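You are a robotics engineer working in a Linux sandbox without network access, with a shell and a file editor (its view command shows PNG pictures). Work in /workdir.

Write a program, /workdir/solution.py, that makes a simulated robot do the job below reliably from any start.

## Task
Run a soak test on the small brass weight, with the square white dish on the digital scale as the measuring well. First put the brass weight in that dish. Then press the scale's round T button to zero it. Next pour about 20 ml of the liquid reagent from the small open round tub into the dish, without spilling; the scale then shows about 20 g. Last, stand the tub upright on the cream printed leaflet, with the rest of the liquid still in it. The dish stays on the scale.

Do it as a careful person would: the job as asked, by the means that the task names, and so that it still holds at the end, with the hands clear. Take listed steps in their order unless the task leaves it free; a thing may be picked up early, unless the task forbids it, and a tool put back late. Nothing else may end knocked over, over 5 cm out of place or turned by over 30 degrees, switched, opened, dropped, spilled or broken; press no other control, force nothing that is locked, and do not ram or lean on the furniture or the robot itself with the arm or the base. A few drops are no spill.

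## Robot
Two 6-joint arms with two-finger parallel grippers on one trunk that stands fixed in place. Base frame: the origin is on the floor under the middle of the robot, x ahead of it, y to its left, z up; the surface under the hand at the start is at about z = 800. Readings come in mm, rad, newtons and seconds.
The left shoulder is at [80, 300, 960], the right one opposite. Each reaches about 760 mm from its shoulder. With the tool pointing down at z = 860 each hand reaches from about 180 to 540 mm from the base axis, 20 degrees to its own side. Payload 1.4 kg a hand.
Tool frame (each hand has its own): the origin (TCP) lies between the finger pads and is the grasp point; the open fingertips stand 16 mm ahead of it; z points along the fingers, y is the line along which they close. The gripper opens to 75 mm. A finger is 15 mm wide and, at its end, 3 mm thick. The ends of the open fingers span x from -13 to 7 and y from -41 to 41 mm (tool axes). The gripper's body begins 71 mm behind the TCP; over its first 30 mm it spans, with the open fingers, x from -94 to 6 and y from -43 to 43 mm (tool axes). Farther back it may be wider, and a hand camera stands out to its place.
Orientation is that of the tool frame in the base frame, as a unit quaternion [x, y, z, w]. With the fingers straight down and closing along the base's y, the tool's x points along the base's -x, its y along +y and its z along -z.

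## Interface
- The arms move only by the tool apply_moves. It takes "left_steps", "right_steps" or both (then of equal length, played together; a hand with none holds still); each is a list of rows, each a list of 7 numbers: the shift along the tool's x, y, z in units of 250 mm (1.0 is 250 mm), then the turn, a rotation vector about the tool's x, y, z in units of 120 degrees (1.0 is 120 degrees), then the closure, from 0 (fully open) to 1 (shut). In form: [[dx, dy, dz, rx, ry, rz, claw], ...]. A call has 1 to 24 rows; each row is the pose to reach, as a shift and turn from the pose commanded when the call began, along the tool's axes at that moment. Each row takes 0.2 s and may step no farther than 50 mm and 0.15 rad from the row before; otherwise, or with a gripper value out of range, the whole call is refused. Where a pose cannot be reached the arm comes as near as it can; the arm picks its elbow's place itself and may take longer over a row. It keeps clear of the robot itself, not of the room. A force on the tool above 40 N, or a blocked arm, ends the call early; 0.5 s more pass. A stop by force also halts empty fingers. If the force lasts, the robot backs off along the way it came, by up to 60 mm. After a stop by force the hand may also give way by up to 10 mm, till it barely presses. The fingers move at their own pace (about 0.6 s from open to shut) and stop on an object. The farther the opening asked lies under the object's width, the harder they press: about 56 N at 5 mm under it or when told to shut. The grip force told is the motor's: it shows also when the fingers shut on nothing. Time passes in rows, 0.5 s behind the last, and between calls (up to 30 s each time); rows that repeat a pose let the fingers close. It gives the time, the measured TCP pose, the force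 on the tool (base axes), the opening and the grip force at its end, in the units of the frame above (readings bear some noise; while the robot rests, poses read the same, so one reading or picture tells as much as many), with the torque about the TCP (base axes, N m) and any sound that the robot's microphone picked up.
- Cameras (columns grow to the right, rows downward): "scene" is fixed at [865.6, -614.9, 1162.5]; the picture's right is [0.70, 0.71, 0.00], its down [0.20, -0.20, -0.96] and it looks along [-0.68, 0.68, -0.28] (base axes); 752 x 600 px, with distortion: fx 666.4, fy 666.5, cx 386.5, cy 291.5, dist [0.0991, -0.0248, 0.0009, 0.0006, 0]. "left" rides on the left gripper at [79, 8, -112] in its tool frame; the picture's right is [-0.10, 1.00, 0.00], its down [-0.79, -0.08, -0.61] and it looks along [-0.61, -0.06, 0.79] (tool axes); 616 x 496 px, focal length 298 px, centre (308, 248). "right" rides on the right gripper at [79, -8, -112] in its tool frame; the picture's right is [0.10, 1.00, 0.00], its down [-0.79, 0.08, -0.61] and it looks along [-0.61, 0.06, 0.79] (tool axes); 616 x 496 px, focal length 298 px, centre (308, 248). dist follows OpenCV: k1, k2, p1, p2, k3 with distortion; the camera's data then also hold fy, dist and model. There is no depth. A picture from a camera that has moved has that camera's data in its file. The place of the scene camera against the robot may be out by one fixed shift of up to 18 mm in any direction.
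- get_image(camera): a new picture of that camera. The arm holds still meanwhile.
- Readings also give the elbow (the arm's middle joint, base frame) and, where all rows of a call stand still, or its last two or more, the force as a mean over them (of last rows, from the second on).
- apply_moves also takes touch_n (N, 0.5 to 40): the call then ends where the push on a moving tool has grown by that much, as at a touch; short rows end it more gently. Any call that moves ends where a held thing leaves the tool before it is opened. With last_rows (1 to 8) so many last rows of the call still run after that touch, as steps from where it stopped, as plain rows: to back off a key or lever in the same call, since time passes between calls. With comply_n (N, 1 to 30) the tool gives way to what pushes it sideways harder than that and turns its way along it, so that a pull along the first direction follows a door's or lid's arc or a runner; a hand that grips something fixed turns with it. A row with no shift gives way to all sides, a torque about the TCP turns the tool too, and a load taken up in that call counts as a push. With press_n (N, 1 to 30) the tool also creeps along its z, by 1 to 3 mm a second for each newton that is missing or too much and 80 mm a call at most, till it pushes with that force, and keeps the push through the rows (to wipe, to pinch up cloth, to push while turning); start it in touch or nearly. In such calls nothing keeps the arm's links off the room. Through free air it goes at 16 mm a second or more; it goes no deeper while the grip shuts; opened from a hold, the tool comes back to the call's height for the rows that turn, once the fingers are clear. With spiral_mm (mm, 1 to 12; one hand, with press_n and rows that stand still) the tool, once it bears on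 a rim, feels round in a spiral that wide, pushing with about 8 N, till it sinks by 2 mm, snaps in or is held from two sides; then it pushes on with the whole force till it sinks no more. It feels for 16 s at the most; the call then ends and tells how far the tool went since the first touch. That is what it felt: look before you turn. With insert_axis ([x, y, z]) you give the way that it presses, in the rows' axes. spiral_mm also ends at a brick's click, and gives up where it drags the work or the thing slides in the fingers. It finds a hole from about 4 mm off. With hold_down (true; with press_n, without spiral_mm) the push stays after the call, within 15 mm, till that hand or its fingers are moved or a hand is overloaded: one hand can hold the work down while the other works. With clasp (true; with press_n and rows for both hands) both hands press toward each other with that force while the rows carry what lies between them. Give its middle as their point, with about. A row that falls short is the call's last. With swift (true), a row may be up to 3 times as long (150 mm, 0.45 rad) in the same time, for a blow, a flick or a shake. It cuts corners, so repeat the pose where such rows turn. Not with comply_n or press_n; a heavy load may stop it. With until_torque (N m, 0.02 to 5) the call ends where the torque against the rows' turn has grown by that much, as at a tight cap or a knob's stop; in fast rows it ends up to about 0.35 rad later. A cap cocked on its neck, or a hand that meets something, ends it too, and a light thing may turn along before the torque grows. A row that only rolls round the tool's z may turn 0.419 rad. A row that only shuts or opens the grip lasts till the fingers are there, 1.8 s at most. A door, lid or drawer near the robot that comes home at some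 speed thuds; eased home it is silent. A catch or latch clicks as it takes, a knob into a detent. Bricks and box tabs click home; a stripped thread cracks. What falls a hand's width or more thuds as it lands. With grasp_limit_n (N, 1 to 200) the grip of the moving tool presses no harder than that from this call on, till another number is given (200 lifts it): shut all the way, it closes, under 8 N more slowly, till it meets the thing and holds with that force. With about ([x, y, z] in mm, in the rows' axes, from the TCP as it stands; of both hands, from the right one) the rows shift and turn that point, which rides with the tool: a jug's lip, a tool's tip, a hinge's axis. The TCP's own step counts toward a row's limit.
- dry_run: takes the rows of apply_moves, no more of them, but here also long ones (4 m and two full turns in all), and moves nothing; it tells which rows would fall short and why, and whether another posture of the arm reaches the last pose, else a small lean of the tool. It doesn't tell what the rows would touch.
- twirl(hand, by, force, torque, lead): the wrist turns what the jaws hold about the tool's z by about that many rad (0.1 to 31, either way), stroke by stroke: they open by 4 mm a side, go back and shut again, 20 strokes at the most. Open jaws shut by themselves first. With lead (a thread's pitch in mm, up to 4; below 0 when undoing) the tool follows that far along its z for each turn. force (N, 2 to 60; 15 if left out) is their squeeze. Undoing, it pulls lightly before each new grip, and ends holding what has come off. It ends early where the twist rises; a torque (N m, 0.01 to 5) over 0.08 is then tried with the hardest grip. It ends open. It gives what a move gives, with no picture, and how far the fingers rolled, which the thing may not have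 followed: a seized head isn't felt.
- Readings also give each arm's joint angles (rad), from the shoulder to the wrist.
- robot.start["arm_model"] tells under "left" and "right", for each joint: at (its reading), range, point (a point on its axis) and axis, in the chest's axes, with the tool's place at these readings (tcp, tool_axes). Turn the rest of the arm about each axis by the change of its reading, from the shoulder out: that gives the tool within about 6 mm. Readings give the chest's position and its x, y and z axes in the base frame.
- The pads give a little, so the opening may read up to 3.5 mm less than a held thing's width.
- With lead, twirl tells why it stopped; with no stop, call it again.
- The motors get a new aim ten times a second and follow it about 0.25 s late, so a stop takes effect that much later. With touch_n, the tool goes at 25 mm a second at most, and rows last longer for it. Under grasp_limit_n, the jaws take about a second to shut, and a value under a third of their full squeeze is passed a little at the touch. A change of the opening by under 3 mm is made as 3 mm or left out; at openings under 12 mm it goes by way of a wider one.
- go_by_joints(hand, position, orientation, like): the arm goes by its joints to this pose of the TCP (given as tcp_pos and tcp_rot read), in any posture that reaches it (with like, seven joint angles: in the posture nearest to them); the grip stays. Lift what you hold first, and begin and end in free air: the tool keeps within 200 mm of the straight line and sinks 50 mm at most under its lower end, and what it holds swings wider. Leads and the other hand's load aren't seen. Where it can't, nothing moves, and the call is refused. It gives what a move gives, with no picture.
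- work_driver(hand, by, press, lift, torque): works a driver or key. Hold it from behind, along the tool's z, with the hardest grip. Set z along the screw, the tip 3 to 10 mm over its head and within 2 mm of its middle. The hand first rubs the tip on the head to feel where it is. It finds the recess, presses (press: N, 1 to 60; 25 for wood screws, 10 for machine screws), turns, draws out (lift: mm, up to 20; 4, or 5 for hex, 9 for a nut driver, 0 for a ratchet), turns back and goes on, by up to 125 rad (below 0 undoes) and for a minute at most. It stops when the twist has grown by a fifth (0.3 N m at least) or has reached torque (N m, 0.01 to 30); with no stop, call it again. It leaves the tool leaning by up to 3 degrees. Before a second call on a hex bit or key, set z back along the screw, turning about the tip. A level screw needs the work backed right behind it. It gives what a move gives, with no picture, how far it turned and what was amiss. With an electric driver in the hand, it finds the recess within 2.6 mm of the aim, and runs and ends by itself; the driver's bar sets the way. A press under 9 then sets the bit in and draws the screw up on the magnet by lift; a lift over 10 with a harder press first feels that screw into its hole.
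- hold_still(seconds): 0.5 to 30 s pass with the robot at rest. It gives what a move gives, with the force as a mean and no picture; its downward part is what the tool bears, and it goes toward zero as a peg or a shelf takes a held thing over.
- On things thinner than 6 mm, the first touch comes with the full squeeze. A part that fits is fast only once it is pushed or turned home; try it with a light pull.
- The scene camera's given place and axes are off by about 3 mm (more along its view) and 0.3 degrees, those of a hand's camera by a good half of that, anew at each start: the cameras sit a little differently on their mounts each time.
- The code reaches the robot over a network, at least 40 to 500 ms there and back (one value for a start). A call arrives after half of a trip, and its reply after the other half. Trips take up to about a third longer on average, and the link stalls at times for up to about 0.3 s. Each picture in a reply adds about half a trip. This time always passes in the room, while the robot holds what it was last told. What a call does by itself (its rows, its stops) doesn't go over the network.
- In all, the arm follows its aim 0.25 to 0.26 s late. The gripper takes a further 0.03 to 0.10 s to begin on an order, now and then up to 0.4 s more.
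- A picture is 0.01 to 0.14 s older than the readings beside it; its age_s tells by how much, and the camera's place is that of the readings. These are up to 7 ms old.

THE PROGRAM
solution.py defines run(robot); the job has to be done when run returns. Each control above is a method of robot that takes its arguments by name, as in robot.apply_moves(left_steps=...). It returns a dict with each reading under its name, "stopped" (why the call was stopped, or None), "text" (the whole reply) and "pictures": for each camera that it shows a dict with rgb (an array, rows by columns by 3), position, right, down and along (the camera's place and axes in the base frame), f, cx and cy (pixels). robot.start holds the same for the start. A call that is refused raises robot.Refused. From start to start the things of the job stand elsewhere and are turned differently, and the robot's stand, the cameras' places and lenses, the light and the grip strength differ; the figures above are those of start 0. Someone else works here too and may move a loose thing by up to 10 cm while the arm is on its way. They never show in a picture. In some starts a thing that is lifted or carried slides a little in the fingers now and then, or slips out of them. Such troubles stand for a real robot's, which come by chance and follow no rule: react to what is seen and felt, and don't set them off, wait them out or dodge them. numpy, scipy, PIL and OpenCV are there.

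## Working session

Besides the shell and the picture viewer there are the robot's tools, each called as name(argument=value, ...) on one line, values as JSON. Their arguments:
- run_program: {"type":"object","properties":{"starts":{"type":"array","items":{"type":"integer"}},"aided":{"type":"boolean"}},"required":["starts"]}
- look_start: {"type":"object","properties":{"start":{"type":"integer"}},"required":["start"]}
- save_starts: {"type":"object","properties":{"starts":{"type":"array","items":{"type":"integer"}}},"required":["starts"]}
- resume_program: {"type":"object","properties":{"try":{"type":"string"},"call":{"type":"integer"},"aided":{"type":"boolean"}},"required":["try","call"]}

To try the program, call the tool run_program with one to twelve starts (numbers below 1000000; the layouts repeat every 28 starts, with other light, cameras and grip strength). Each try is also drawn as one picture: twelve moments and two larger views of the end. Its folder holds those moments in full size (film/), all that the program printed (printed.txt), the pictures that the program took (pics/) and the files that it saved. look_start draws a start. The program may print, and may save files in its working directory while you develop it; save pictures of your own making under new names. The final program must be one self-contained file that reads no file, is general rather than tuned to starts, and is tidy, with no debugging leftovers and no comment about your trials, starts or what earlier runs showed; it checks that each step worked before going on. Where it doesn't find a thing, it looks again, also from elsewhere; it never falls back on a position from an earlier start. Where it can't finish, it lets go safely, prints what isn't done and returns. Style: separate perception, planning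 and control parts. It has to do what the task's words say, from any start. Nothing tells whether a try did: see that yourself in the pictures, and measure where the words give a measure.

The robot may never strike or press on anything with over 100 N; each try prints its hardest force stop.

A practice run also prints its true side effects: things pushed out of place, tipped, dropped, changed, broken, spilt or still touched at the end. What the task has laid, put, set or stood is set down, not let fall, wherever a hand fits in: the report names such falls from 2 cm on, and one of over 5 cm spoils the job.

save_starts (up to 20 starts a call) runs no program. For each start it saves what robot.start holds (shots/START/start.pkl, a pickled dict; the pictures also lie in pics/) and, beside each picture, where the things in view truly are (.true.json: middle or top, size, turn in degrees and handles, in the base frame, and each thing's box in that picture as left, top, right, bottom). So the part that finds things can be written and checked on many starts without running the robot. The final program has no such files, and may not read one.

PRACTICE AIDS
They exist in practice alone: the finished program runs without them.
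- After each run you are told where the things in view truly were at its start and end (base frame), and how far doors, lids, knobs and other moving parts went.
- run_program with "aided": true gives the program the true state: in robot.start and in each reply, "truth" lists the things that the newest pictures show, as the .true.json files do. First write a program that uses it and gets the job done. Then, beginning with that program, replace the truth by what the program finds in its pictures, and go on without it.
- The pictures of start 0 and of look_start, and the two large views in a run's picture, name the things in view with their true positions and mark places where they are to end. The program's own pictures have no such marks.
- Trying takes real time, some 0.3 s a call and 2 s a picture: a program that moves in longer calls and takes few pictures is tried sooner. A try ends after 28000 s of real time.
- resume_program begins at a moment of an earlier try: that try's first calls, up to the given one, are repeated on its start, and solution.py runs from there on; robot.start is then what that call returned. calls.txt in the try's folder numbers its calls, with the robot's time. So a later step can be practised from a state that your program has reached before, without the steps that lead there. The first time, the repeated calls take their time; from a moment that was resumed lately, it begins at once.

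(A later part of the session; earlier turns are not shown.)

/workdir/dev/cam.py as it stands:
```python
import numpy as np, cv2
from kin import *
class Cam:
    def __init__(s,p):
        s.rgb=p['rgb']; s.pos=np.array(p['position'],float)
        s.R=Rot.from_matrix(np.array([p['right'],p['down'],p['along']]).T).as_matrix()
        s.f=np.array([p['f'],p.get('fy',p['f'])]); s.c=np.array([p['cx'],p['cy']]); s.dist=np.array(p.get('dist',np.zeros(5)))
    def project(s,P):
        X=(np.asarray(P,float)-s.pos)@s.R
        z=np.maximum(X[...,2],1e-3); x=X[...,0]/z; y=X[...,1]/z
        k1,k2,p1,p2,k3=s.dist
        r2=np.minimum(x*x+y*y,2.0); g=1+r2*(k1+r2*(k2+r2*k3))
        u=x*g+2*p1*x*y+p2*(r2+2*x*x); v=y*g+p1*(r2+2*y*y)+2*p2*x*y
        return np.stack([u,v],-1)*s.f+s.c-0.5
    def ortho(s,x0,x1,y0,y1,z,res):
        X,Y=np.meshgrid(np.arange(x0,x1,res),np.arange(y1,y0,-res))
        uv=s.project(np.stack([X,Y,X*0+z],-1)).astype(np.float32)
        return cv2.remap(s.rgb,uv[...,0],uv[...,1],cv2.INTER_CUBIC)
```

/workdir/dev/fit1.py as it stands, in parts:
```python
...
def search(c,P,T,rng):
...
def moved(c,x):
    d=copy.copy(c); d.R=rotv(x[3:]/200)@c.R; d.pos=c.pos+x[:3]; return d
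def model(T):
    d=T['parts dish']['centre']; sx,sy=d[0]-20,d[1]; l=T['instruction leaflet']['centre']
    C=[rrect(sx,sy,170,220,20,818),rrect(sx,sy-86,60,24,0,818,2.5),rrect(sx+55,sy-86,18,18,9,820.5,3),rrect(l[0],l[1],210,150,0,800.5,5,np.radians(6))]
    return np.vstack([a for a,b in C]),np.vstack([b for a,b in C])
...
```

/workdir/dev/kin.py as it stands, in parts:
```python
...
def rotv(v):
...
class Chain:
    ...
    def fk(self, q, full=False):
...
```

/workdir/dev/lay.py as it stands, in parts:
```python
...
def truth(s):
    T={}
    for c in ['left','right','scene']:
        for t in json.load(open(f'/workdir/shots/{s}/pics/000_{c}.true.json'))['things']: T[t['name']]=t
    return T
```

```bash
cd /workdir; cat dev/fit1.py dev/fit2.py dev/jerr.py dev/p2.py dev/p3.py dev/p4.py dev/lay.py dev/mont.py
```

```text
from cam import *
from scipy.optimize import least_squares
import copy
def rrect(cx,cy,w,h,r,z,step=5,yaw=0):
    P=[];N=[]
    for k in range(4):
        a=k*np.pi/2; n=np.array([np.cos(a),np.sin(a)]); t=np.array([-n[1],n[0]])
        hw,hh=(w/2,h/2) if k%2==0 else (h/2,w/2)
        m=max(r,2)
        if hh-m>0:
          for s in np.linspace(-(hh-m),hh-m,max(2,int(2*(hh-m)/step))):
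            P.append(n*hw+t*s); N.append(n)
        if r>0:
            k_=max(2,int(r*np.pi/2/step))
            for b in (np.arange(k_)+.5)/k_*np.pi/2:
                d=n*np.cos(b)+t*np.sin(b)
                P.append(n*(hw-r)+t*(hh-r)+d*r); N.append(d)
    Rz=rotv([0,0,yaw])[:2,:2]
    P=np.array(P)@Rz.T+[cx,cy]; N=np.array(N)@Rz.T
    return np.c_[P,np.full(len(P),z)],np.c_[-N[:,1],N[:,0],np.zeros(len(N))]
def search(c,P,T,rng):
    uv=c.project(P); t=c.project(P+T*0.5)-uv; t/=np.linalg.norm(t,axis=1)[:,None]+1e-9
    n=np.c_[t[:,1],-t[:,0]]
    s=np.arange(-rng-1,rng+1.01,0.5)
    g=(uv[:,None]+n[:,None]*s[None,:,None]).astype(np.float32)
    if not hasattr(c,'sm'): c.sm=cv2.GaussianBlur(np.sqrt(c.rgb.astype(np.float32)),(0,0),0.8)
    v=cv2.remap(c.sm,g[...,0],g[...,1],cv2.INTER_LINEAR)
    d=np.linalg.norm(v[:,2:]-v[:,:-2],axis=2); s=s[1:-1]
    dw=d*np.exp(-0.5*(s/rng)**2)
    k=np.clip(dw.argmax(1),1,len(s)-2); i=np.arange(len(k))
    a,b,e=d[i,k-1],d[i,k],d[i,k+1]
    off=s[k]+0.5*np.clip(0.5*(a-e)/np.minimum(a-2*b+e,-1e-6),-1,1)
    H,W=c.rgb.shape[:2]
    ok=(b>0.4)&(g[...,0].min(1)>1)&(g[...,0].max(1)<W-2)&(g[...,1].min(1)>1)&(g[...,1].max(1)<H-2)&((P-c.pos)@c.R[:,2]>20)
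    ok&=v.max(2).min(1)>0
    return uv+n*off[:,None],n,ok
def moved(c,x):
    d=copy.copy(c); d.R=rotv(x[3:]/200)@c.R; d.pos=c.pos+x[:3]; return d
def model(T):
    d=T['parts dish']['centre']; sx,sy=d[0]-20,d[1]; l=T['instruction leaflet']['centre']
    C=[rrect(sx,sy,170,220,20,818),rrect(sx,sy-86,60,24,0,818,2.5),rrect(sx+55,sy-86,18,18,9,820.5,3),rrect(l[0],l[1],210,150,0,800.5,5,np.radians(6))]
    return np.vstack([a for a,b in C]),np.vstack([b for a,b in C])
def refine(c,P,T,x0=None):
    x=np.zeros(6) if x0 is None else x0.copy()
    for rng in [20,14,10,6,4,3,2,2]:
        q,n,ok=search(moved(c,x),P,T,rng)
        f=lambda x:np.r_[((moved(c,x).project(P[ok])-q[ok])*n[ok]).sum(1),x/30]
        r=least_squares(f,x,loss='cauchy',f_scale=rng/4); x=r.x
    return x,(np.abs(r.fun[:-6])<0.7).sum(),ok.sum()
def draw(c,P,im=None,col=(255,0,0)):
    im=c.rgb.copy() if im is None else im
    for u in c.project(P):
        if np.abs(u).max()<2000: cv2.circle(im,(int(round(u[0])),int(round(u[1]))),1,col,-1)
    return im
if __name__=='__main__':
    import sys
    L=pickle.load(open(sys.argv[1]+'/log.pkl','rb'))
    T={t['name']:t for t in L[0]['truth']}
    P,Tg=model(T); ims=[]; out=[]
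    for l in L:
        if l['tag']=='move': last=l
        if l['tag']!='pic': continue
        side=list(l['pictures'])[0]
        if side=='scene': continue
        c=Cam(l['pictures'][side]); c.sm=cv2.GaussianBlur(np.sqrt(c.rgb.astype(np.float32)),(0,0),0.8)
        rs=np.random.RandomState(0)
        best=max([refine(c,P,Tg,x0) for x0 in [np.zeros(6)]+[np.r_[0,0,0,rs.randn(3)*7] for _ in range(6)]],key=lambda r:r[1])
        x=best[0]; d=moved(c,x)
        tp=np.array(last[side+'_tcp_pos']); tR=Rot.from_quat(last[side+'_tcp_rot']).as_matrix()
        dt=d.pos+rotv(x[3:]/200)@(tp-c.pos)-tp
        print(side,best[1:],'cam',x[:3].round(1),'tcp',dt.round(1),'rot',np.degrees(x[3:]/200).round(1),'tool: ',(tR.T@dt).round(1),np.degrees(tR.T@x[3:]/200).round(1),np.round(last[side+'_joint angles'],2))
        out.append((side,np.array(last[side+'_joint angles']),tp,tR,dt,x[3:]/200,best[1],last[side+'_force'],last[side+'_ft_torque']))
        ims.append(draw(d,P)[:330])
    pickle.dump(out,open(sys.argv[1]+'/poses.pkl','wb'))
    while len(ims)%3: ims.append(ims[0]*0)
    cv2.imwrite('../pics/m.png',np.vstack([np.hstack(ims[i:i+3]) for i in range(0,len(ims),3)])[...,::-1])
from fit1 import *
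import sys,glob
np.set_printoptions(suppress=True,linewidth=200)
def about(c,tp,w,dt):
    return np.r_[tp+dt+rotv(w)@(c.pos-tp)-c.pos,w*200]
def gn(c,P,T,x):
    for rng in [14,10,6,4,3,2,2]:
        d=moved(c,x); q,n,ok=search(d,P,T,rng)
        if ok.sum()<20: return x,0,1
        Pk,q,n=P[ok],q[ok],n[ok]
        f=lambda x:((moved(c,x).project(Pk)-q)*n).sum(1)
        r=f(x); J=np.array([(f(x+0.1*e)-r)/0.1 for e in np.eye(6)]).T
        dx=np.zeros(6)
        for _ in range(5):
            w=1/(1+((r+J@dx)/(rng/4))**2)
            dx=-np.linalg.solve(J.T@(w[:,None]*J)+np.eye(6)/900,J.T@(w*r)+x/900)
        x=x+dx
    return x,(np.abs(r+J@dx)<0.7).sum(),ok.sum()
for run in sys.argv[1:]:
    L=pickle.load(open(run+'/log.pkl','rb'))
    T={t['name']:t for t in L[0]['truth']}
    P,Tg=model(T); out=[]; prev={}
    for k,l in enumerate(L):
        if l['tag']=='move': last=l
        if l['tag']!='pic': continue
        side=list(l['pictures'])[0]
        if side=='scene': continue
        c=Cam(l['pictures'][side]); c.sm=cv2.GaussianBlur(np.sqrt(c.rgb.astype(np.float32)),(0,0),0.8)
        tp=np.array(last[side+'_tcp_pos']); tR=Rot.from_quat(last[side+'_tcp_rot']).as_matrix()
        rs=np.random.RandomState(0)
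        X0=[np.zeros(6)]+[about(c,tp,rs.randn(3)*0.05,0) for _ in range(15 if side not in prev else 4)]
        if side in prev: X0+=[about(c,tp,tR@prev[side][0],tR@prev[side][1])]
        best=max([gn(c,P,Tg,x0) for x0 in X0],key=lambda r:r[1])
        x=best[0]; d=moved(c,x)
        dt=d.pos+rotv(x[3:]/200)@(tp-c.pos)-tp
        if best[1]>140: prev[side]=(tR.T@x[3:]/200,tR.T@dt)
        out.append((side,np.array(last[side+'_joint angles']),tp,tR,dt,x[3:]/200,best[1],last[side+'_force'],last[side+'_ft_torque'],k))
    pickle.dump(out,open(run+'/poses.pkl','wb'))
from kin import *
import sys
np.set_printoptions(suppress=True,linewidth=200)
L=pickle.load(open(sys.argv[1]+'/log.pkl','rb'))
C={s:Chain(L[0],s) for s in ['left','right']}
prev={s:C[s].at for s in C}
for l in L:
    if l['tag']!='move': continue
    s=l['side']; c=C[s]; q=np.array(l[s+'_joint angles'])[c.USED]
    p,R,P,W=c.fk(q,True)
    m=np.array(l[s+'_tcp_pos']); M=Rot.from_quat(l[s+'_tcp_rot']).as_matrix()
    J=np.vstack([np.cross(W,p-P).T,W.T])
    e=np.linalg.solve(J,np.r_[l['cmd'][0]-m,logr(l['cmd'][1]@M.T)])
    tau=J.T@np.r_[np.array(l[s+'_force'])/1000,np.zeros(3)]+W@np.array(l[s+'_ft_torque'])
    print(s[0],'fk',(p-m).round(1),'dq',(q-prev[s]).round(2),'cmd-q mrad',(e*1000).round(0),'tau',tau.round(2))
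    prev[s]=q
def run(robot):
    rec('start',robot.start)
    T={t['name']:t for t in robot.start['truth']}
    try: job(robot,T)
    finally: save()
def job(robot,T):
    w=np.array(T['brass ballast weight']['centre']); d=np.array(T['parts dish']['centre']); b=np.array(T['kitchen scale tare button']['centre'])
    R=H(robot,'right'); L=H(robot,'left')
    R.go(R.p+[0,0,50])
    A=tool_axes(az(R,w),D(15)); g=np.array([-2,0,10.])
    settle(R,w+[0,0,80]-A@g,A); R.pic()
    R.claw=0.5
    settle(R,w+[0,0,30]-A@g,A); R.pic()
    settle(R,w+[0,0,10]-A@g,A); R.pic()
    R.go(R.p+[0,0,-25],touch_n=5,step=2); R.pic(); R.pic('scene')
    m,M=R.meas(); print('touch at',m, 'tip',m+M@[0,0,16])
    settle(R,np.r_[(w-A@g)[:2],m[2]+3],A); R.pic()
    R.go(R.p,claw=1,grasp_limit_n=15); R.pic()
    R.go(R.p+[0,0,30]); R.pic()
    R.go(R.p+[0,0,60])
    A=tool_axes(az(R,d),D(15)); t=np.array([d[0]-10,d[1]-12,828])
    settle(R,t+[0,0,60]-A@g,A); R.pic()
    settle(R,t+[0,0,10]-A@g,A); R.pic()
    R.go(R.p+[0,0,-25],touch_n=4,step=2); R.pic(); R.pic('scene')
    m,M=R.meas(); print('touch at',m, 'tip',m+M@[0,0,16])
    R.go(R.p,claw=0.65); R.pic()
    R.go(R.p+[0,0,50]); R.pic()
    A=tool_axes(az(R,b),D(15)); g=np.array([0,0,16.])
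    R.claw=1
    settle(R,b+[0,0,40]-A@g,A); R.pic()
    settle(R,b+[0,0,12]-A@g,A); R.pic()
    R.go(R.p+[0,0,-25],touch_n=6,step=2); R.pic(); R.pic('scene')
    m,M=R.meas(); print('touch at',m, 'tip',m+M@[0,0,16])
    R.go(R.p+[0,0,50]); R.pic(); R.pic('scene')
def run(robot):
    if 'arm_model' not in robot.start:
        print('keys',list(robot.start))
        st=robot.start
        robot.start=dict(robot.hold_still(seconds=0.5)); robot.start['arm_model']=MODEL; robot.start['truth']=st['truth']
    rec('start',robot.start)
    try: job(robot)
    finally: save()
def job(robot):
    t=np.array([402,62,829.]); d=np.array([470,-150,829.]); lf=np.array([590,90,800.])
    R=H(robot,'right'); L=H(robot,'left'); R.claw=0
    R.go([400,-300,950],tool_axes(D(50),D(15)))
    R.pic()
    L.go(L.p+[0,0,70])
    a=D(55); A=tool_axes(az(L,t),a); g=np.array([t[0],t[1],842.])
    settle(L,g-A[:,2]*90+[0,0,30],A,1); L.pic()
    settle(L,g-A[:,2]*60,A,2); L.pic()
    settle(L,g-A[:,2]*30,A,2); L.pic()
    settle(L,g,A,3); L.pic(); L.pic('scene')
    L.go(L.p,claw=1,grasp_limit_n=15); L.pic(); L.pic('scene')
    m0,M0=L.meas()
    L.go(L.p+[0,0,30],step=8); L.pic()
    L.go(L.p+[0,0,40],step=10); L.pic()
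    h=az(L,d); dr=np.array([np.cos(h-D(80)),np.sin(h-D(80)),0]); ax=np.cross([0,0,1],dr)
    lip=np.array([d[0]+8,d[1]+12,0])
    def pose(th,z):
        Q=rotv(ax*D(th)); return lip+[0,0,z]+Q@(-33.5*dr+[0,0,m0[2]-857]),Q@tool_axes(h,a)
    L.go(*pose(0,925),step=15); L.pic(); R.pic(); L.pic('scene')
    for th in [10,20,25,30,33,36,39,42,45,48,51,54]:
        z=858+max(57*np.cos(D(th)),25)
        L.go(*pose(th,z),ang=0.04); print('TH',th)
        R.pic(); robot.hold_still(seconds=1); R.pic()
        if th in (30,42,54): L.pic(); L.pic('scene')
    L.go(*pose(30,915),ang=0.1); L.go(*pose(0,925),ang=0.1); R.pic()
    A=tool_axes(az(L,lf),a)
    L.go(lf+[0,0,110],A,step=15); L.pic()
    settle(L,lf+[0,0,m0[2]-800+12],A,2); L.pic()
    L.go(L.p+[0,0,-30],touch_n=4,step=2); L.pic(); L.pic('scene')
    L.go(L.p,claw=0); L.pic()
    L.go(L.p-L.R[:,2]*80,step=15); L.pic(); L.pic('scene')
def run(robot):
    rec('start',robot.start)
    T={t['name']:t for t in robot.start['truth']}
    try: job(robot,T)
    finally: save()
def look(h,target,dist,elev,dh=0,row=120,lean=None):
    target=np.array(target,float)
    hd=az(h,target)+D(dh)
    off=np.arctan((248-row)/298)
    ln=D(90-elev)+off-D(37.6)
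    A=tool_axes(hd,ln)
    cam=target+dist*np.array([-np.cos(hd)*np.cos(D(elev)),-np.sin(hd)*np.cos(D(elev)),np.sin(D(elev))])
    p=cam-A@[79,0,-112]
    q,e=h.ch.ik(p,A)
    if e>1 or p[2]<890: print('skip',target,dist,elev,dh); return
    h.go(p,A); h.pic()
def job(robot,T):
    w=np.array(T['brass ballast weight']['centre']); d=np.array(T['parts dish']['centre']); t=np.array(T['ballast tub']['centre']); lf=np.array(T['instruction leaflet']['centre'])
    s=d+[-20,0,-11]; disp=s+[0,-86,0]
    R=H(robot,'right'); L=H(robot,'left')
    R.go(R.p+[0,0,80]); L.go(L.p+[0,0,80])
    R.go((300,-300,1080),tool_axes(0,D(14))); R.pic()
    R.go((340,-220,1110),tool_axes(D(20),D(24))); R.pic()
    look(R,s,330,60); look(R,s,300,50,25); look(R,s,300,55,-25);look(R,s,300,35); look(R,disp,220,55,30); look(R,disp,250,45)
    look(R,w,230,70)
    R.go((300,-400,1050),tool_axes(0,0.3))
    L.go((290,200,1080),tool_axes(D(-25),D(14))); L.pic()
    L.go((330,120,1110),tool_axes(D(-35),D(28))); L.pic()
    look(L,t,260,65); look(L,t,220,45)
    look(L,s,350,50); look(L,s,300,35,20); look(L,s,300,35,-25); look(L,lf,300,50); look(L,lf,250,33)
import json,pickle,numpy as np
def truth(s):
    T={}
    for c in ['left','right','scene']:
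        for t in json.load(open(f'/workdir/shots/{s}/pics/000_{c}.true.json'))['things']: T[t['name']]=t
    return T
import sys,glob
from PIL import Image,ImageDraw
def mont(files,out,cols=3,w=500):
    ims=[Image.open(f).convert('RGB') for f in files]
    h=int(w*0.805)
    M=Image.new('RGB',(cols*w,h*((len(ims)+cols-1)//cols)))
    for i,(im,f) in enumerate(zip(ims,files)):
        im=im.resize((w,h),Image.LANCZOS); ImageDraw.Draw(im).text((4,4),'/'.join(f.split('/')[-3:]),fill=(255,255,0))
        M.paste(im,(w*(i%cols),h*(i//cols)))
    M.save(out)
if __name__=='__main__':
    mont(sys.argv[3:],'/workdir/pics/m.png',int(sys.argv[1]),int(sys.argv[2]))
```

```bash
cd /workdir; ls runs/006_start101 runs/006_start101/pics; python3 dev/mont.py 4 480 $(ls runs/006_start101/pics/*.png | head -16)
```

```text
runs/006_start101:
calls.txt
film
film.png
log.pkl
pics
poses.pkl
printed.txt
solution.py

runs/006_start101/pics:
000_left.json
000_left.png
000_right.json
000_right.png
000_scene.json
000_scene.png
004_right.json
004_right.png
007_right.json
007_right.png
009_right.json
009_right.png
011_right.json
011_right.png
014_right.json
014_right.png
016_right.json
016_right.png
018_right.json
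018_right.png
021_right.json
021_right.png
023_right.json
023_right.png
027_left.json
027_left.png
029_left.json
029_left.png
031_left.json
031_left.png
034_left.json
034_left.png
036_left.json
036_left.png
039_left.json
039_left.png
```

View /workdir/pics/m.png

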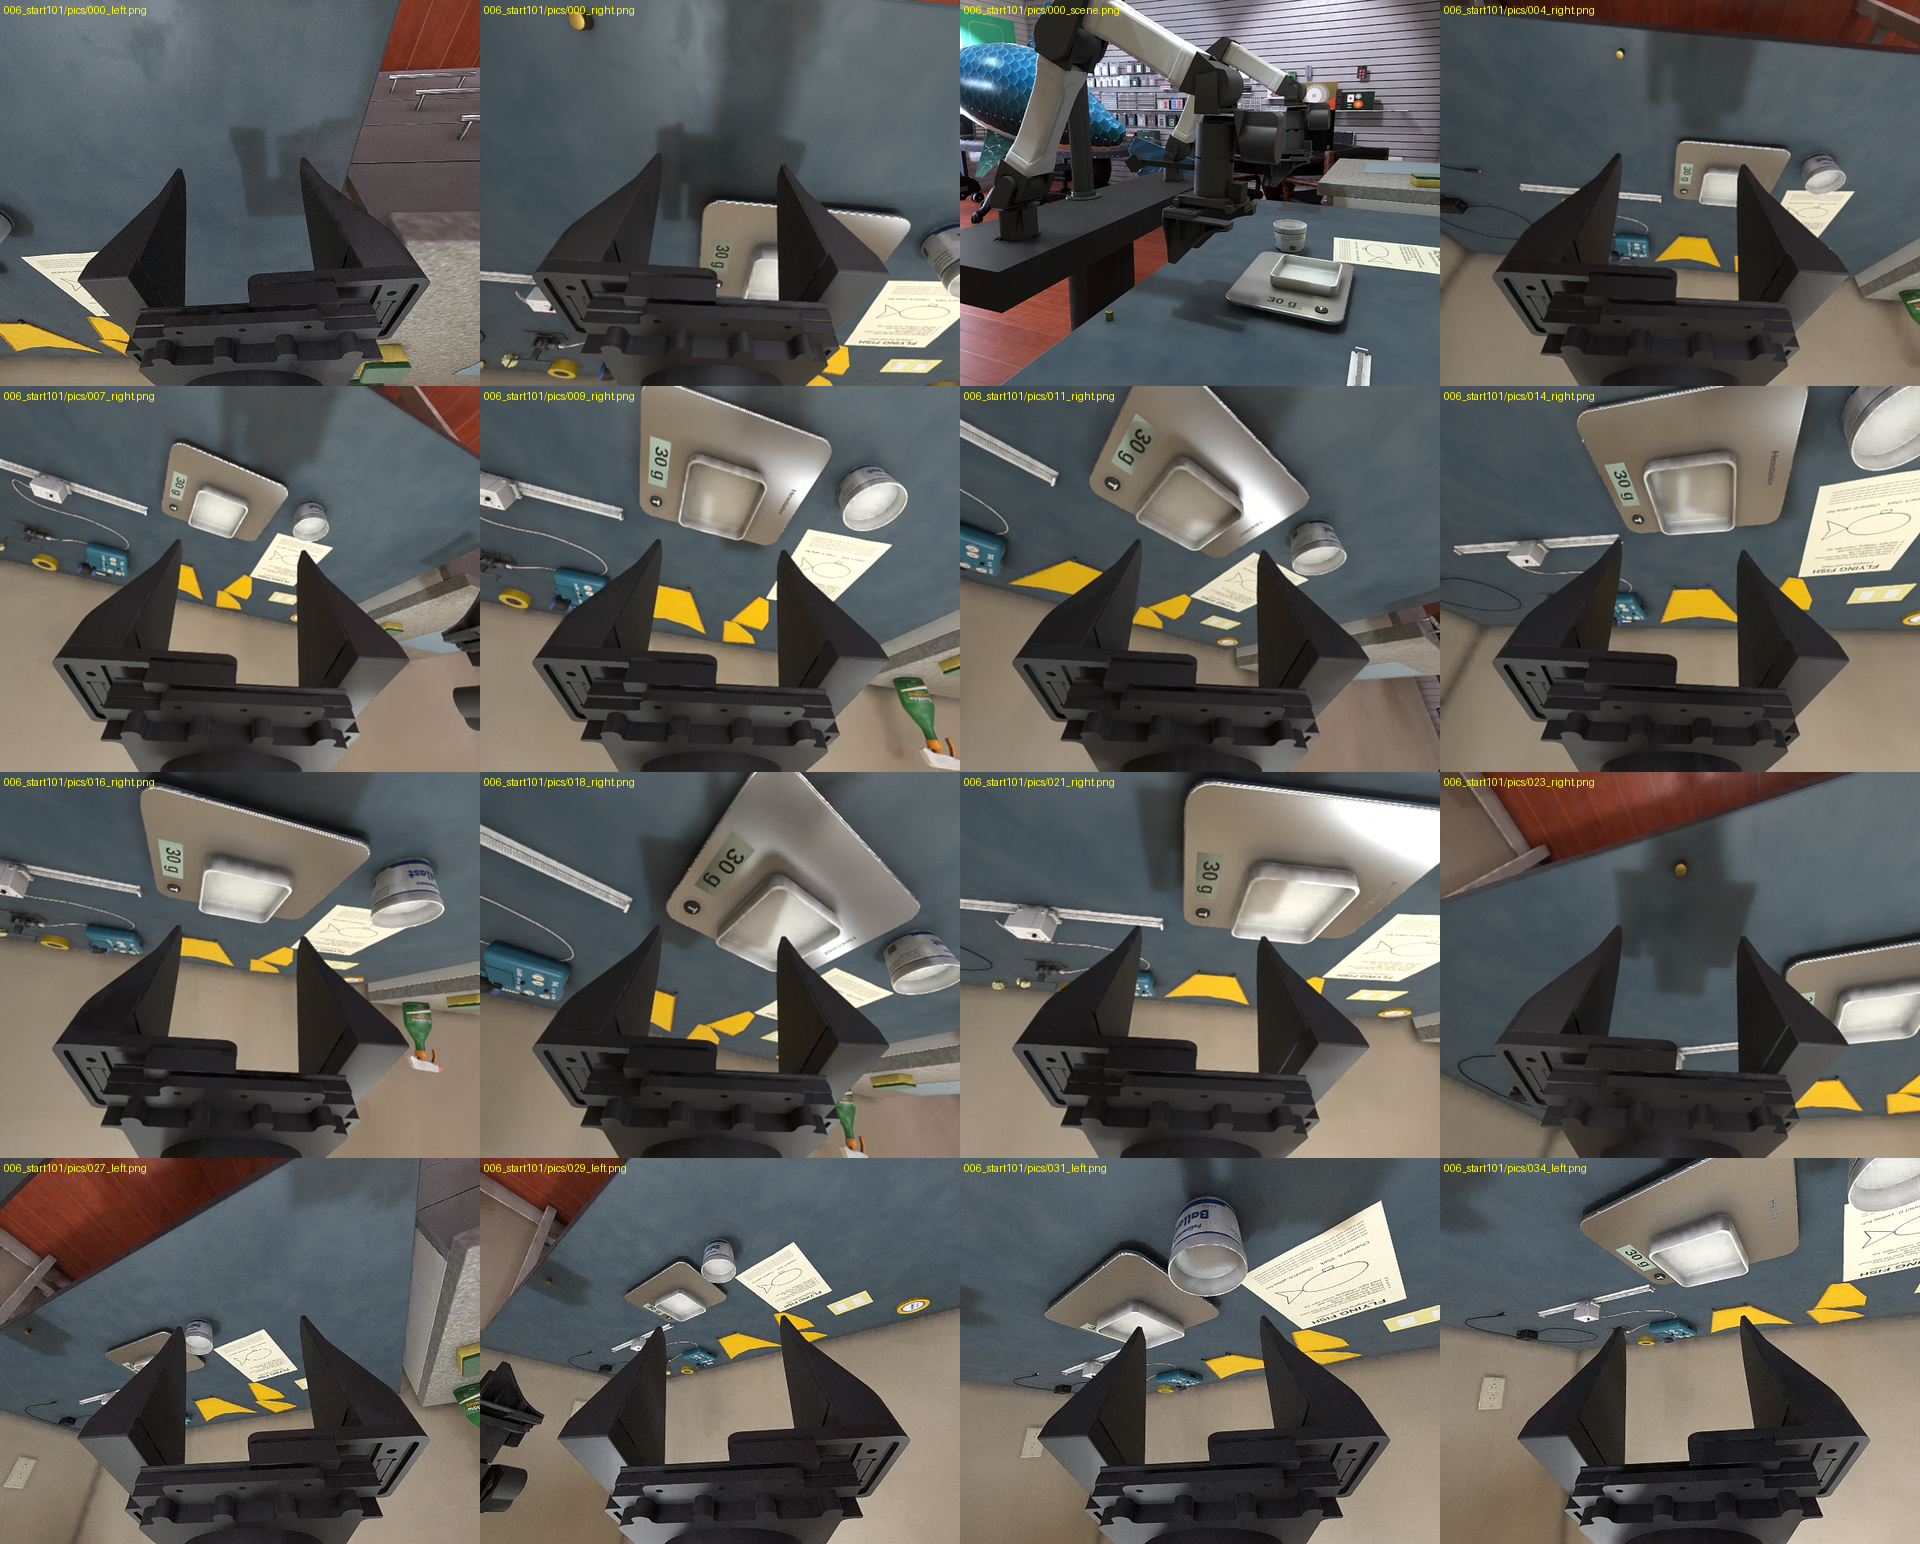

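```bash
cd /workdir/dev; cat > tab2.py <<'E'
from lay import *
import pickle
for s in range(28):
    T=truth(s); st=pickle.load(open(f'../shots/{s}/start.pkl','rb'))
    g=lambda n: np.round(T[n]['centre'][:2]).astype(int) if n in T else None
    print(s,'w',g('brass ballast weight'),'d',g('parts dish'),'t',g('ballast tub'),'l',g('instruction leaflet'),'R',np.round(st['right_tcp_pos']).astype(int),'cam',np.round(st['pictures']['scene']['position']).astype(int))
print(sorted(T))
E
python3 tab2.py; cat an2.py; python3 -c "
import pickle
st=pickle.load(open('../shots/0/start.pkl','rb')); print(st['arm_model']['right'])"
```

```text
0 w [ 263 -362] d [ 470 -150] t [402  62] l [590  90] R [ 396 -302  884] cam [ 866 -615 1162]
1 w [ 587 -299] d [ 570 -150] t [512 133] l [690  90] R [ 286 -573  887] cam [ 677  -48 1882]
2 w [ 328 -285] d [ 470 -100] t [299 137] l [590 140] R [ 398 -300  884] cam [  91  171 1720]
3 w [ 500 -351] d [ 520 -150] t [357  37] l [640  90] R [ 268 -588  887] cam [ 316 -401 1847]
4 w [ 446 -242] d [570   0] t [352 115] l [690 240] R [ 397 -302  884] cam [ 934 -530 1395]
5 w [ 271 -328] d [ 520 -150] t [419 114] l [640  90] R [ 398 -300  885] cam [ 706 -760 1107]
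6 w [ 525 -421] d [ 570 -150] t [503  98] l [690  90] R [ 274 -584  887] cam [ 294 -117 1892]
7 w [ 407 -377] d [ 520 -150] t [391  89] l [640  90] R [ 398 -303  888] cam [ 815 -719 1152]
8 w [ 305 -176] d [520 -50] t [313 141] l [640 190] R [ 398 -301  884] cam [ 121 -155 1765]
9 w [ 372 -176] d [520 -50] t [301 126] l [640 190] R [ 399 -302  885] cam [ 770 -699 1121]
10 w [ 298 -379] d [ 470 -200] t [355 -19] l [590  40] R [ 399 -303  885] cam [ 857 -586 1290]
11 w [ 447 -339] d [ 520 -150] t [377  32] l [640  90] R [ 397 -300  884] cam [ 395 -798 1194]
12 w [ 446 -239] d [ 570 -150] t [522  23] l [690  90] R [ 398 -300  884] cam [ 866 -568 1273]
13 w [ 431 -353] d [ 470 -200] t [279 -94] l [590  40] R [ 398 -302  885] cam [ 846 -512 1385]
14 w [ 406 -399] d [ 520 -150] t [342  89] l [640  90] R [ 398 -303  885] cam [ 876 -663 1218]
15 w [ 475 -461] d [ 520 -200] t [424 125] l [640  40] R [ 398 -302  885] cam [ 739 -836 1235]
16 w [ 359 -381] d [ 520 -150] t [470  30] l [640  90] R [ 397 -303  885] cam [ 631 -758 1296]
17 w [ 330 -399] d [ 570 -200] t [504 -25] l [690  40] R [ 398 -297  885] cam [ 736 -808 1123]
18 w [ 310 -359] d [ 520 -150] t [459 172] l [640  90] R [ 397 -303  883] cam [ 138   48 1793]
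19 w [ 360 -289] d [ 520 -100] t [456 112] l [640 140] R [ 394 -299  884] cam [ 523 -785 1100]
20 w [ 464 -419] d [ 470 -200] t [ 278 -117] l [590  40] R [ 220 -615  882] cam [ 691 -850 1433]
21 w [ 307 -368] d [ 520 -150] t [389  44] l [640  90] R [ 397 -303  885] cam [ 670 -786 1162]
22 w [ 369 -298] d [ 520 -200] t [355  24] l [640  40] R [ 397 -303  884] cam [ 428 -798 1104]
23 w [ 436 -397] d [ 520 -150] t [477 153] l [640  90] R [ 397 -302  885] cam [ 865 -704 1213]
24 w [ 342 -254] d [ 520 -150] t [390 117] l [640  90] R [ 398 -303  885] cam [ 784 -629 1196]
25 w [ 350 -350] d [ 520 -150] t [379 129] l [640  90] R [ 395 -299  885] cam [ 914 -567 1280]
26 w [ 492 -384] d [ 520 -150] t [442  58] l [640  90] R [ 270 -588  886] cam [ 733 -840 1468]
27 w [ 305 -131] d [520 -50] t [340 111] l [640 190] R [ 397 -303  884] cam [ 333  297 1758]
['ballast tub', 'brass ballast weight', 'charger plug', 'instruction leaflet', 'kitchen scale', 'kitchen scale tare button', 'parts dish', 'pod motor', 'release card', 'rocker arm', 'sticky tab', 'tail lead', 'tail lead plug', 'tail left key', 'tail right key', 'toothed track']
from kin import *
import glob
np.set_printoptions(suppress=True,linewidth=200,precision=1)
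st=pickle.load(open('../shots/0/start.pkl','rb'))
for run in sorted(glob.glob('../runs/006_start*')):
    O=pickle.load(open(run+'/poses.pkl','rb'))
    for side in ['right','left']:
        c=Chain(st,side); E=[];TT=[];Js=[];ys=[]
        for o in O:
            if o[0]!=side or o[6]<150: continue
            p,R,P,W=c.fk(o[1][c.USED],True); J=np.vstack([np.cross(W,p-P).T,200*W.T]); y=np.r_[o[4],200*o[5]]
            Js.append(J); ys.append(y); TT.append(np.r_[o[3].T@o[4],np.degrees(o[3].T@o[5])])
        J=np.vstack(Js); y=np.hstack(ys); x=np.linalg.lstsq(J,y,rcond=None)[0]; r=(y-J@x).reshape(-1,6)
        TT=np.array(TT)
        print(run[-3:],side[0],len(TT),'tool mean',TT.mean(0),'sd',TT.std(0),'| joints',np.degrees(x),'res',r.std(0)*[1,1,1,.286,.286,.286])
{'at': [-0.00524, 0.46635, 0.0, 1.62996, 1.04563, 1.57324, -0.00436], 'range': [[-2.58309, 3.01942], [-1.53589, 2.05949], [0.0, 0.0], [0.03491, 3.05433], [-1.53589, 1.53589], [0.03491, 3.10669], [-2.05949, 2.05949]], 'point': [[60.0, -300.0, -40.9], [80.0, -300.1, 0.0], [80.0, -300.1, 0.0], [198.7, -300.7, 235.8], [440.7, -301.9, 164.8], [480.2, -302.2, 90.8], [440.7, -302.1, 55.5]], 'axis': [[0.0, 0.0, 1.0], [0.0052, 1.0, 0.0], [0.0, 0.0, 0.0], [0.0052, 1.0, 0.0], [0.0052, 1.0, 0.0], [-1.0, 0.0052, 0.0004], [-0.0004, -0.0025, -1.0]], 'slides': [False, False, False, False, False, False, False], 'tcp': [396.6, -302.4, -75.5], 'tool_axes': [[-1.0, 0.0007, 0.0004], [0.0007, 1.0, -0.0025], [-0.0004, -0.0025, -1.0]]}
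```

```bash
cd /workdir/dev; cat > an3.py <<'E'
from fit1 import *
import glob
np.set_printoptions(suppress=True,linewidth=220,precision=1)
st=pickle.load(open('../shots/0/start.pkl','rb'))
DATA=[]
for run in sorted(glob.glob('../runs/006_start*')):
    O=pickle.load(open(run+'/poses.pkl','rb')); L=pickle.load(open(run+'/log.pkl','rb'))
    T={t['name']:t for t in L[0]['truth']}; P,Tg=model(T)
    for side in ['right','left']:
        V=[]
        for o in O:
            if o[0]!=side or o[6]<150: continue
            c=Cam(L[o[9]]['pictures'][side]); c.sm=cv2.GaussianBlur(np.sqrt(c.rgb.astype(np.float32)),(0,0),0.8)
            x=np.r_[o[2]+o[4]+rotv(o[5])@(c.pos-o[2])-c.pos,o[5]*200]
            d=moved(c,x); q,n,ok=search(d,P,Tg,2)
            r=((d.project(P)-q)*n).sum(1); ok&=np.abs(r)<0.8
            c.rgb=None;c.sm=None
            # previous joint reading for direction
            mv=[l for l in L[:o[9]] if l['tag']=='start' or l.get('side')==side and l['tag']=='move']
            V.append(dict(q=o[1],tp=o[2],tR=o[3],cam=c,P=P[ok],uv=q[ok],n=n[ok],dt=o[4],w=o[5],rms=r[ok].std(),qprev=np.array(mv[-2][side+'_joint angles']),F=o[7],Tq=o[8]))
        DATA.append((run[-3:],side,{k:L[0][k] for k in ['arm_model','chest position','chest axes']},V))
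pickle.dump(DATA,open('bundle.pkl','wb'))
E
python3 an3.py; cat > an4.py <<'E'
from fit1 import *
np.set_printoptions(suppress=True,linewidth=220,precision=2)
DATA=pickle.load(open('bundle.pkl','rb'))
def grav(ch,q):
    p,R,P,W=ch.fk(q,True)
    pts=[(P[1]+P[2])/2,(P[2]+P[3])/2,P[4],p-R[:,2]*110]; ms=[1.3,1.0,0.6,0.9]; first=[1,2,3,5]
    t=np.zeros(6)
    for x,m,f in zip(pts,ms,first):
        for j in range(f+1): t[j]+=W[j]@np.cross(x-P[j],[0,0,-9.81*m])/1000
    return t
def pose(ch,v,dq,mount):
    q=v['q'][ch.USED]; p0,R0=ch.fk(q); p1,R1=ch.fk(q+dq)
    Q=R1@R0.T; c=copy.copy(v['cam'])
    c.pos=p1+Q@(c.pos-p0)+R1@mount[:3]; c.R=rotv(R1@mount[3:])@Q@c.R
    return c,p1-p0,Q
for name,side,st,V in DATA:
    ch=Chain(st,side)
    for v in V: v['g']=grav(ch,v['q'][ch.USED]); v['s']=np.sign((v['q']-v['qprev'])[ch.USED])
    out=[]
    for mode in range(4):
        def f(x):
            r=[]
            for v in V:
                dq=x[:6]*0.05
                if mode>=1: dq=dq+np.r_[0,x[12:15]*v['g'][1:4],0,0]*0.01
                if mode>=2: dq=dq+x[15:21]*(v['q'][ch.USED]-ch.at)*0.02
                if mode>=3: dq=dq+x[21:27]*v['s']*0.005
                c,_,_=pose(ch,v,dq,x[6:12]*[2,2,2,.003,.003,.003])
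                r.append(((c.project(v['P'][::3])-v['uv'][::3])*v['n'][::3]).sum(1))
            return np.r_[np.hstack(r),x]
        r=least_squares(f,np.zeros(27),loss='soft_l1'); out.append(r.fun[:-27].std())
        if mode==1: x1=r.x
    print(name,side[0],len(V),np.array(out),np.mean([v['rms'] for v in V]).round(2),np.degrees(x1[:6]*.05),x1[6:12],x1[12:15])
E
time python3 an4.py
```

```text
101 r 8 [1.45 1.4  1.28 1.14] 0.31 [ 0.7   1.89 -3.52  2.35  2.42  1.86] [-3.09  0.32 -0.42  2.01  0.98  0.  ] [-0.08  0.66  0.09]
101 l 4 [0.79 0.45 0.38 0.35] 0.3 [  0.03   1.57 -13.3   -0.83   0.1    3.58] [ 4.5   0.43 -0.    7.01  0.62 -0.1 ] [-0.4   4.23 -0.66]
102 r 6 [2.7  2.06 1.88 1.5 ] 0.3 [-0.21  5.85 -8.55  6.12  1.51  1.95] [-2.19 -0.55  0.83 -0.66  8.29  0.03] [-0.19  0.89  3.03]
102 l 6 [0.77 0.74 0.56 0.51] 0.33 [-0.32  0.58 -2.05  0.99 -1.62 -1.85] [-0.9  -1.07  1.07 -5.59 -0.32  0.18] [-0.01  0.45  0.25]
103 r 9 [1.34 1.02 0.65 0.59] 0.28 [ 0.58 -2.93  1.45 -2.37 -0.11  1.27] [ 2.29  0.39  0.43  0.04 -4.06 -0.09] [ 0.31 -0.09  0.35]
103 l 7 [0.92 0.84 0.65 0.45] 0.32 [-0.87 -1.57  1.07 -1.41 -3.28  2.09] [ 0.69 -0.4   0.18 -4.87 -1.1  -0.06] [0.17 0.03 0.13]
104 r 8 [0.98 0.81 0.73 0.39] 0.29 [-0.12  1.19 -2.52  1.83 -0.12 -2.68] [-1.27  1.02 -0.68  1.69  1.57 -0.14] [-0.08  0.51  0.23]
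104 l 5 [1.   0.74 0.65 0.58] 0.31 [ 0.27  3.21  0.97  1.5  -4.14 -0.04] [  3.14   3.29  -3.01 -18.46  -9.95  -0.2 ] [-0.07 -1.58  0.25]
105 r 8 [0.72 0.65 0.62 0.38] 0.3 [-0.39 -0.31 -1.53 -0.07 -1.25 -2.74] [ 0.75  1.12 -1.46  0.58  0.16 -0.18] [0.09 0.43 0.35]
105 l 6 [0.81 0.74 0.51 0.41] 0.31 [-0.02  0.44 -3.42  0.93  0.32  3.89] [-0.31  0.64 -1.14  0.37 -1.44 -0.18] [-0.    1.07 -0.45]
106 r 9 [0.78 0.74 0.7  0.47] 0.29 [ 0.78 -0.89 -0.34 -0.42  2.14 -0.5 ] [-0.01  2.   -0.8   2.13  0.33 -0.18] [0.09 0.25 0.2 ]
106 l 5 [0.57 0.44 0.4  0.36] 0.3 [ 0.6   0.17 -3.5  -1.25  1.8  -4.41] [-0.05 -5.4  -2.15 -2.02 -3.54  0.25] [ 0.03  0.97 -0.89]
107 r 8 [0.61 0.53 0.44 0.39] 0.31 [ 0.41  0.8  -2.16  1.08  0.99  0.51] [ 0.38 -0.59 -1.73  0.48 -1.14  0.09] [0.03 0.34 0.62]
107 l 4 [0.65 0.55 0.42 0.37] 0.35 [ 0.27 -0.47 -1.16 -0.4   0.73  0.76] [-0.09 -0.76 -0.52  0.32 -3.98  0.08] [0.13 0.31 0.02]
108 r 9 [0.87 0.67 0.63 0.42] 0.33 [ 0.29  0.86 -2.5   1.6   2.06  5.22] [-0.42 -0.64 -1.75 -1.08  1.15  0.18] [-0.03  0.54  0.29]
108 l 5 [0.68 0.45 0.43 0.41] 0.34 [ 0.62 -0.14  0.1  -2.08  2.52  2.27] [ 0.33 -2.58 -4.3  -0.14 -1.22  0.13] [ 0.09  0.22 -0.95]
109 r 8 [1.05 0.71 0.59 0.46] 0.27 [-0.17 -2.99  1.23 -2.12 -0.57  1.7 ] [ 2.13  0.96 -1.53  0.74 -1.01 -0.06] [0.28 0.06 0.32]
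109 l 4 [0.96 0.41 0.38 0.32] 0.3 [-1.58  5.9  -3.69  4.16 -0.31 -2.29] [ 0.31 -1.3  -3.88 -0.06 -0.06  0.19] [-0.25 -0.05  1.03]
110 r 8 [1.17 0.9  0.65 0.44] 0.3 [ 0.56  1.99 -3.76  3.26  2.29  1.78] [-0.64  1.04 -0.28 -0.14  0.46 -0.18] [-0.06  0.41  1.35]
110 l 5 [0.79 0.65 0.61 0.36] 0.34 [ 1.26 -1.96 -0.29 -0.64  2.75  3.25] [-1.02 -0.87 -0.04  0.58 -1.44  0.08] [0.19 0.52 0.1 ]
111 r 8 [0.96 0.8  0.77 0.41] 0.3 [-0.2  -0.09 -2.62  1.27  0.57  3.11] [-0.89  0.8   2.15 -0.9  -0.37 -0.02] [0.14 0.44 1.71]
111 l 6 [1.85 0.83 0.66 0.53] 0.32 [ -1.61   5.83 -11.1    7.2   -0.14  -6.38] [-1.29  1.42  4.17 -0.4   0.65 -0.08] [-0.4   1.79  0.81]
113 r 8 [1.07 0.88 0.7  0.45] 0.32 [ 0.47 -1.75 -1.29 -0.85  1.25  3.47] [ 0.69 -0.16 -0.44  0.53 -0.22 -0.01] [ 0.14  0.67 -0.36]
113 l 4 [0.87 0.73 0.38 0.35] 0.31 [ 0.12 -1.16  5.7   0.68  0.23  0.47] [-4.55 -0.11 -1.31  1.83  0.13 -0.  ] [ 0.35 -1.72  1.36]
real	2m59.896s
user	4m11.251s
sys	0m0.172s
```

```bash
cd /workdir; ls runs/005_start0/pics/*.png | xargs -n1 basename | tr '\n' ' '; python3 dev/mont.py 3 640 $(ls runs/005_start0/pics/*.png | tail -14 | head -9)
```

```text
065_scene.png 067_right.png 072_left.png 076_left.png 080_left.png 086_left.png 087_scene.png 089_left.png 090_scene.png 092_left.png 094_left.png 097_left.png 098_right.png 099_scene.png 101_right.png 103_right.png 106_right.png 108_right.png 111_right.png 113_right.png 115_right.png 118_right.png 119_left.png 120_scene.png 122_right.png 124_right.png 127_right.png 129_right.png 131_right.png 134_right.png 136_right.png 138_right.png 139_left.png 140_scene.png 142_right.png 144_right.png 146_right.png 149_right.png 151_right.png 153_right.png 155_right.png 158_right.png 159_left.png 160_scene.png 163_right.png 166_left.png 170_left.png 172_left.png 173_scene.png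 175_left.png 177_left.png 178_scene.png 
```

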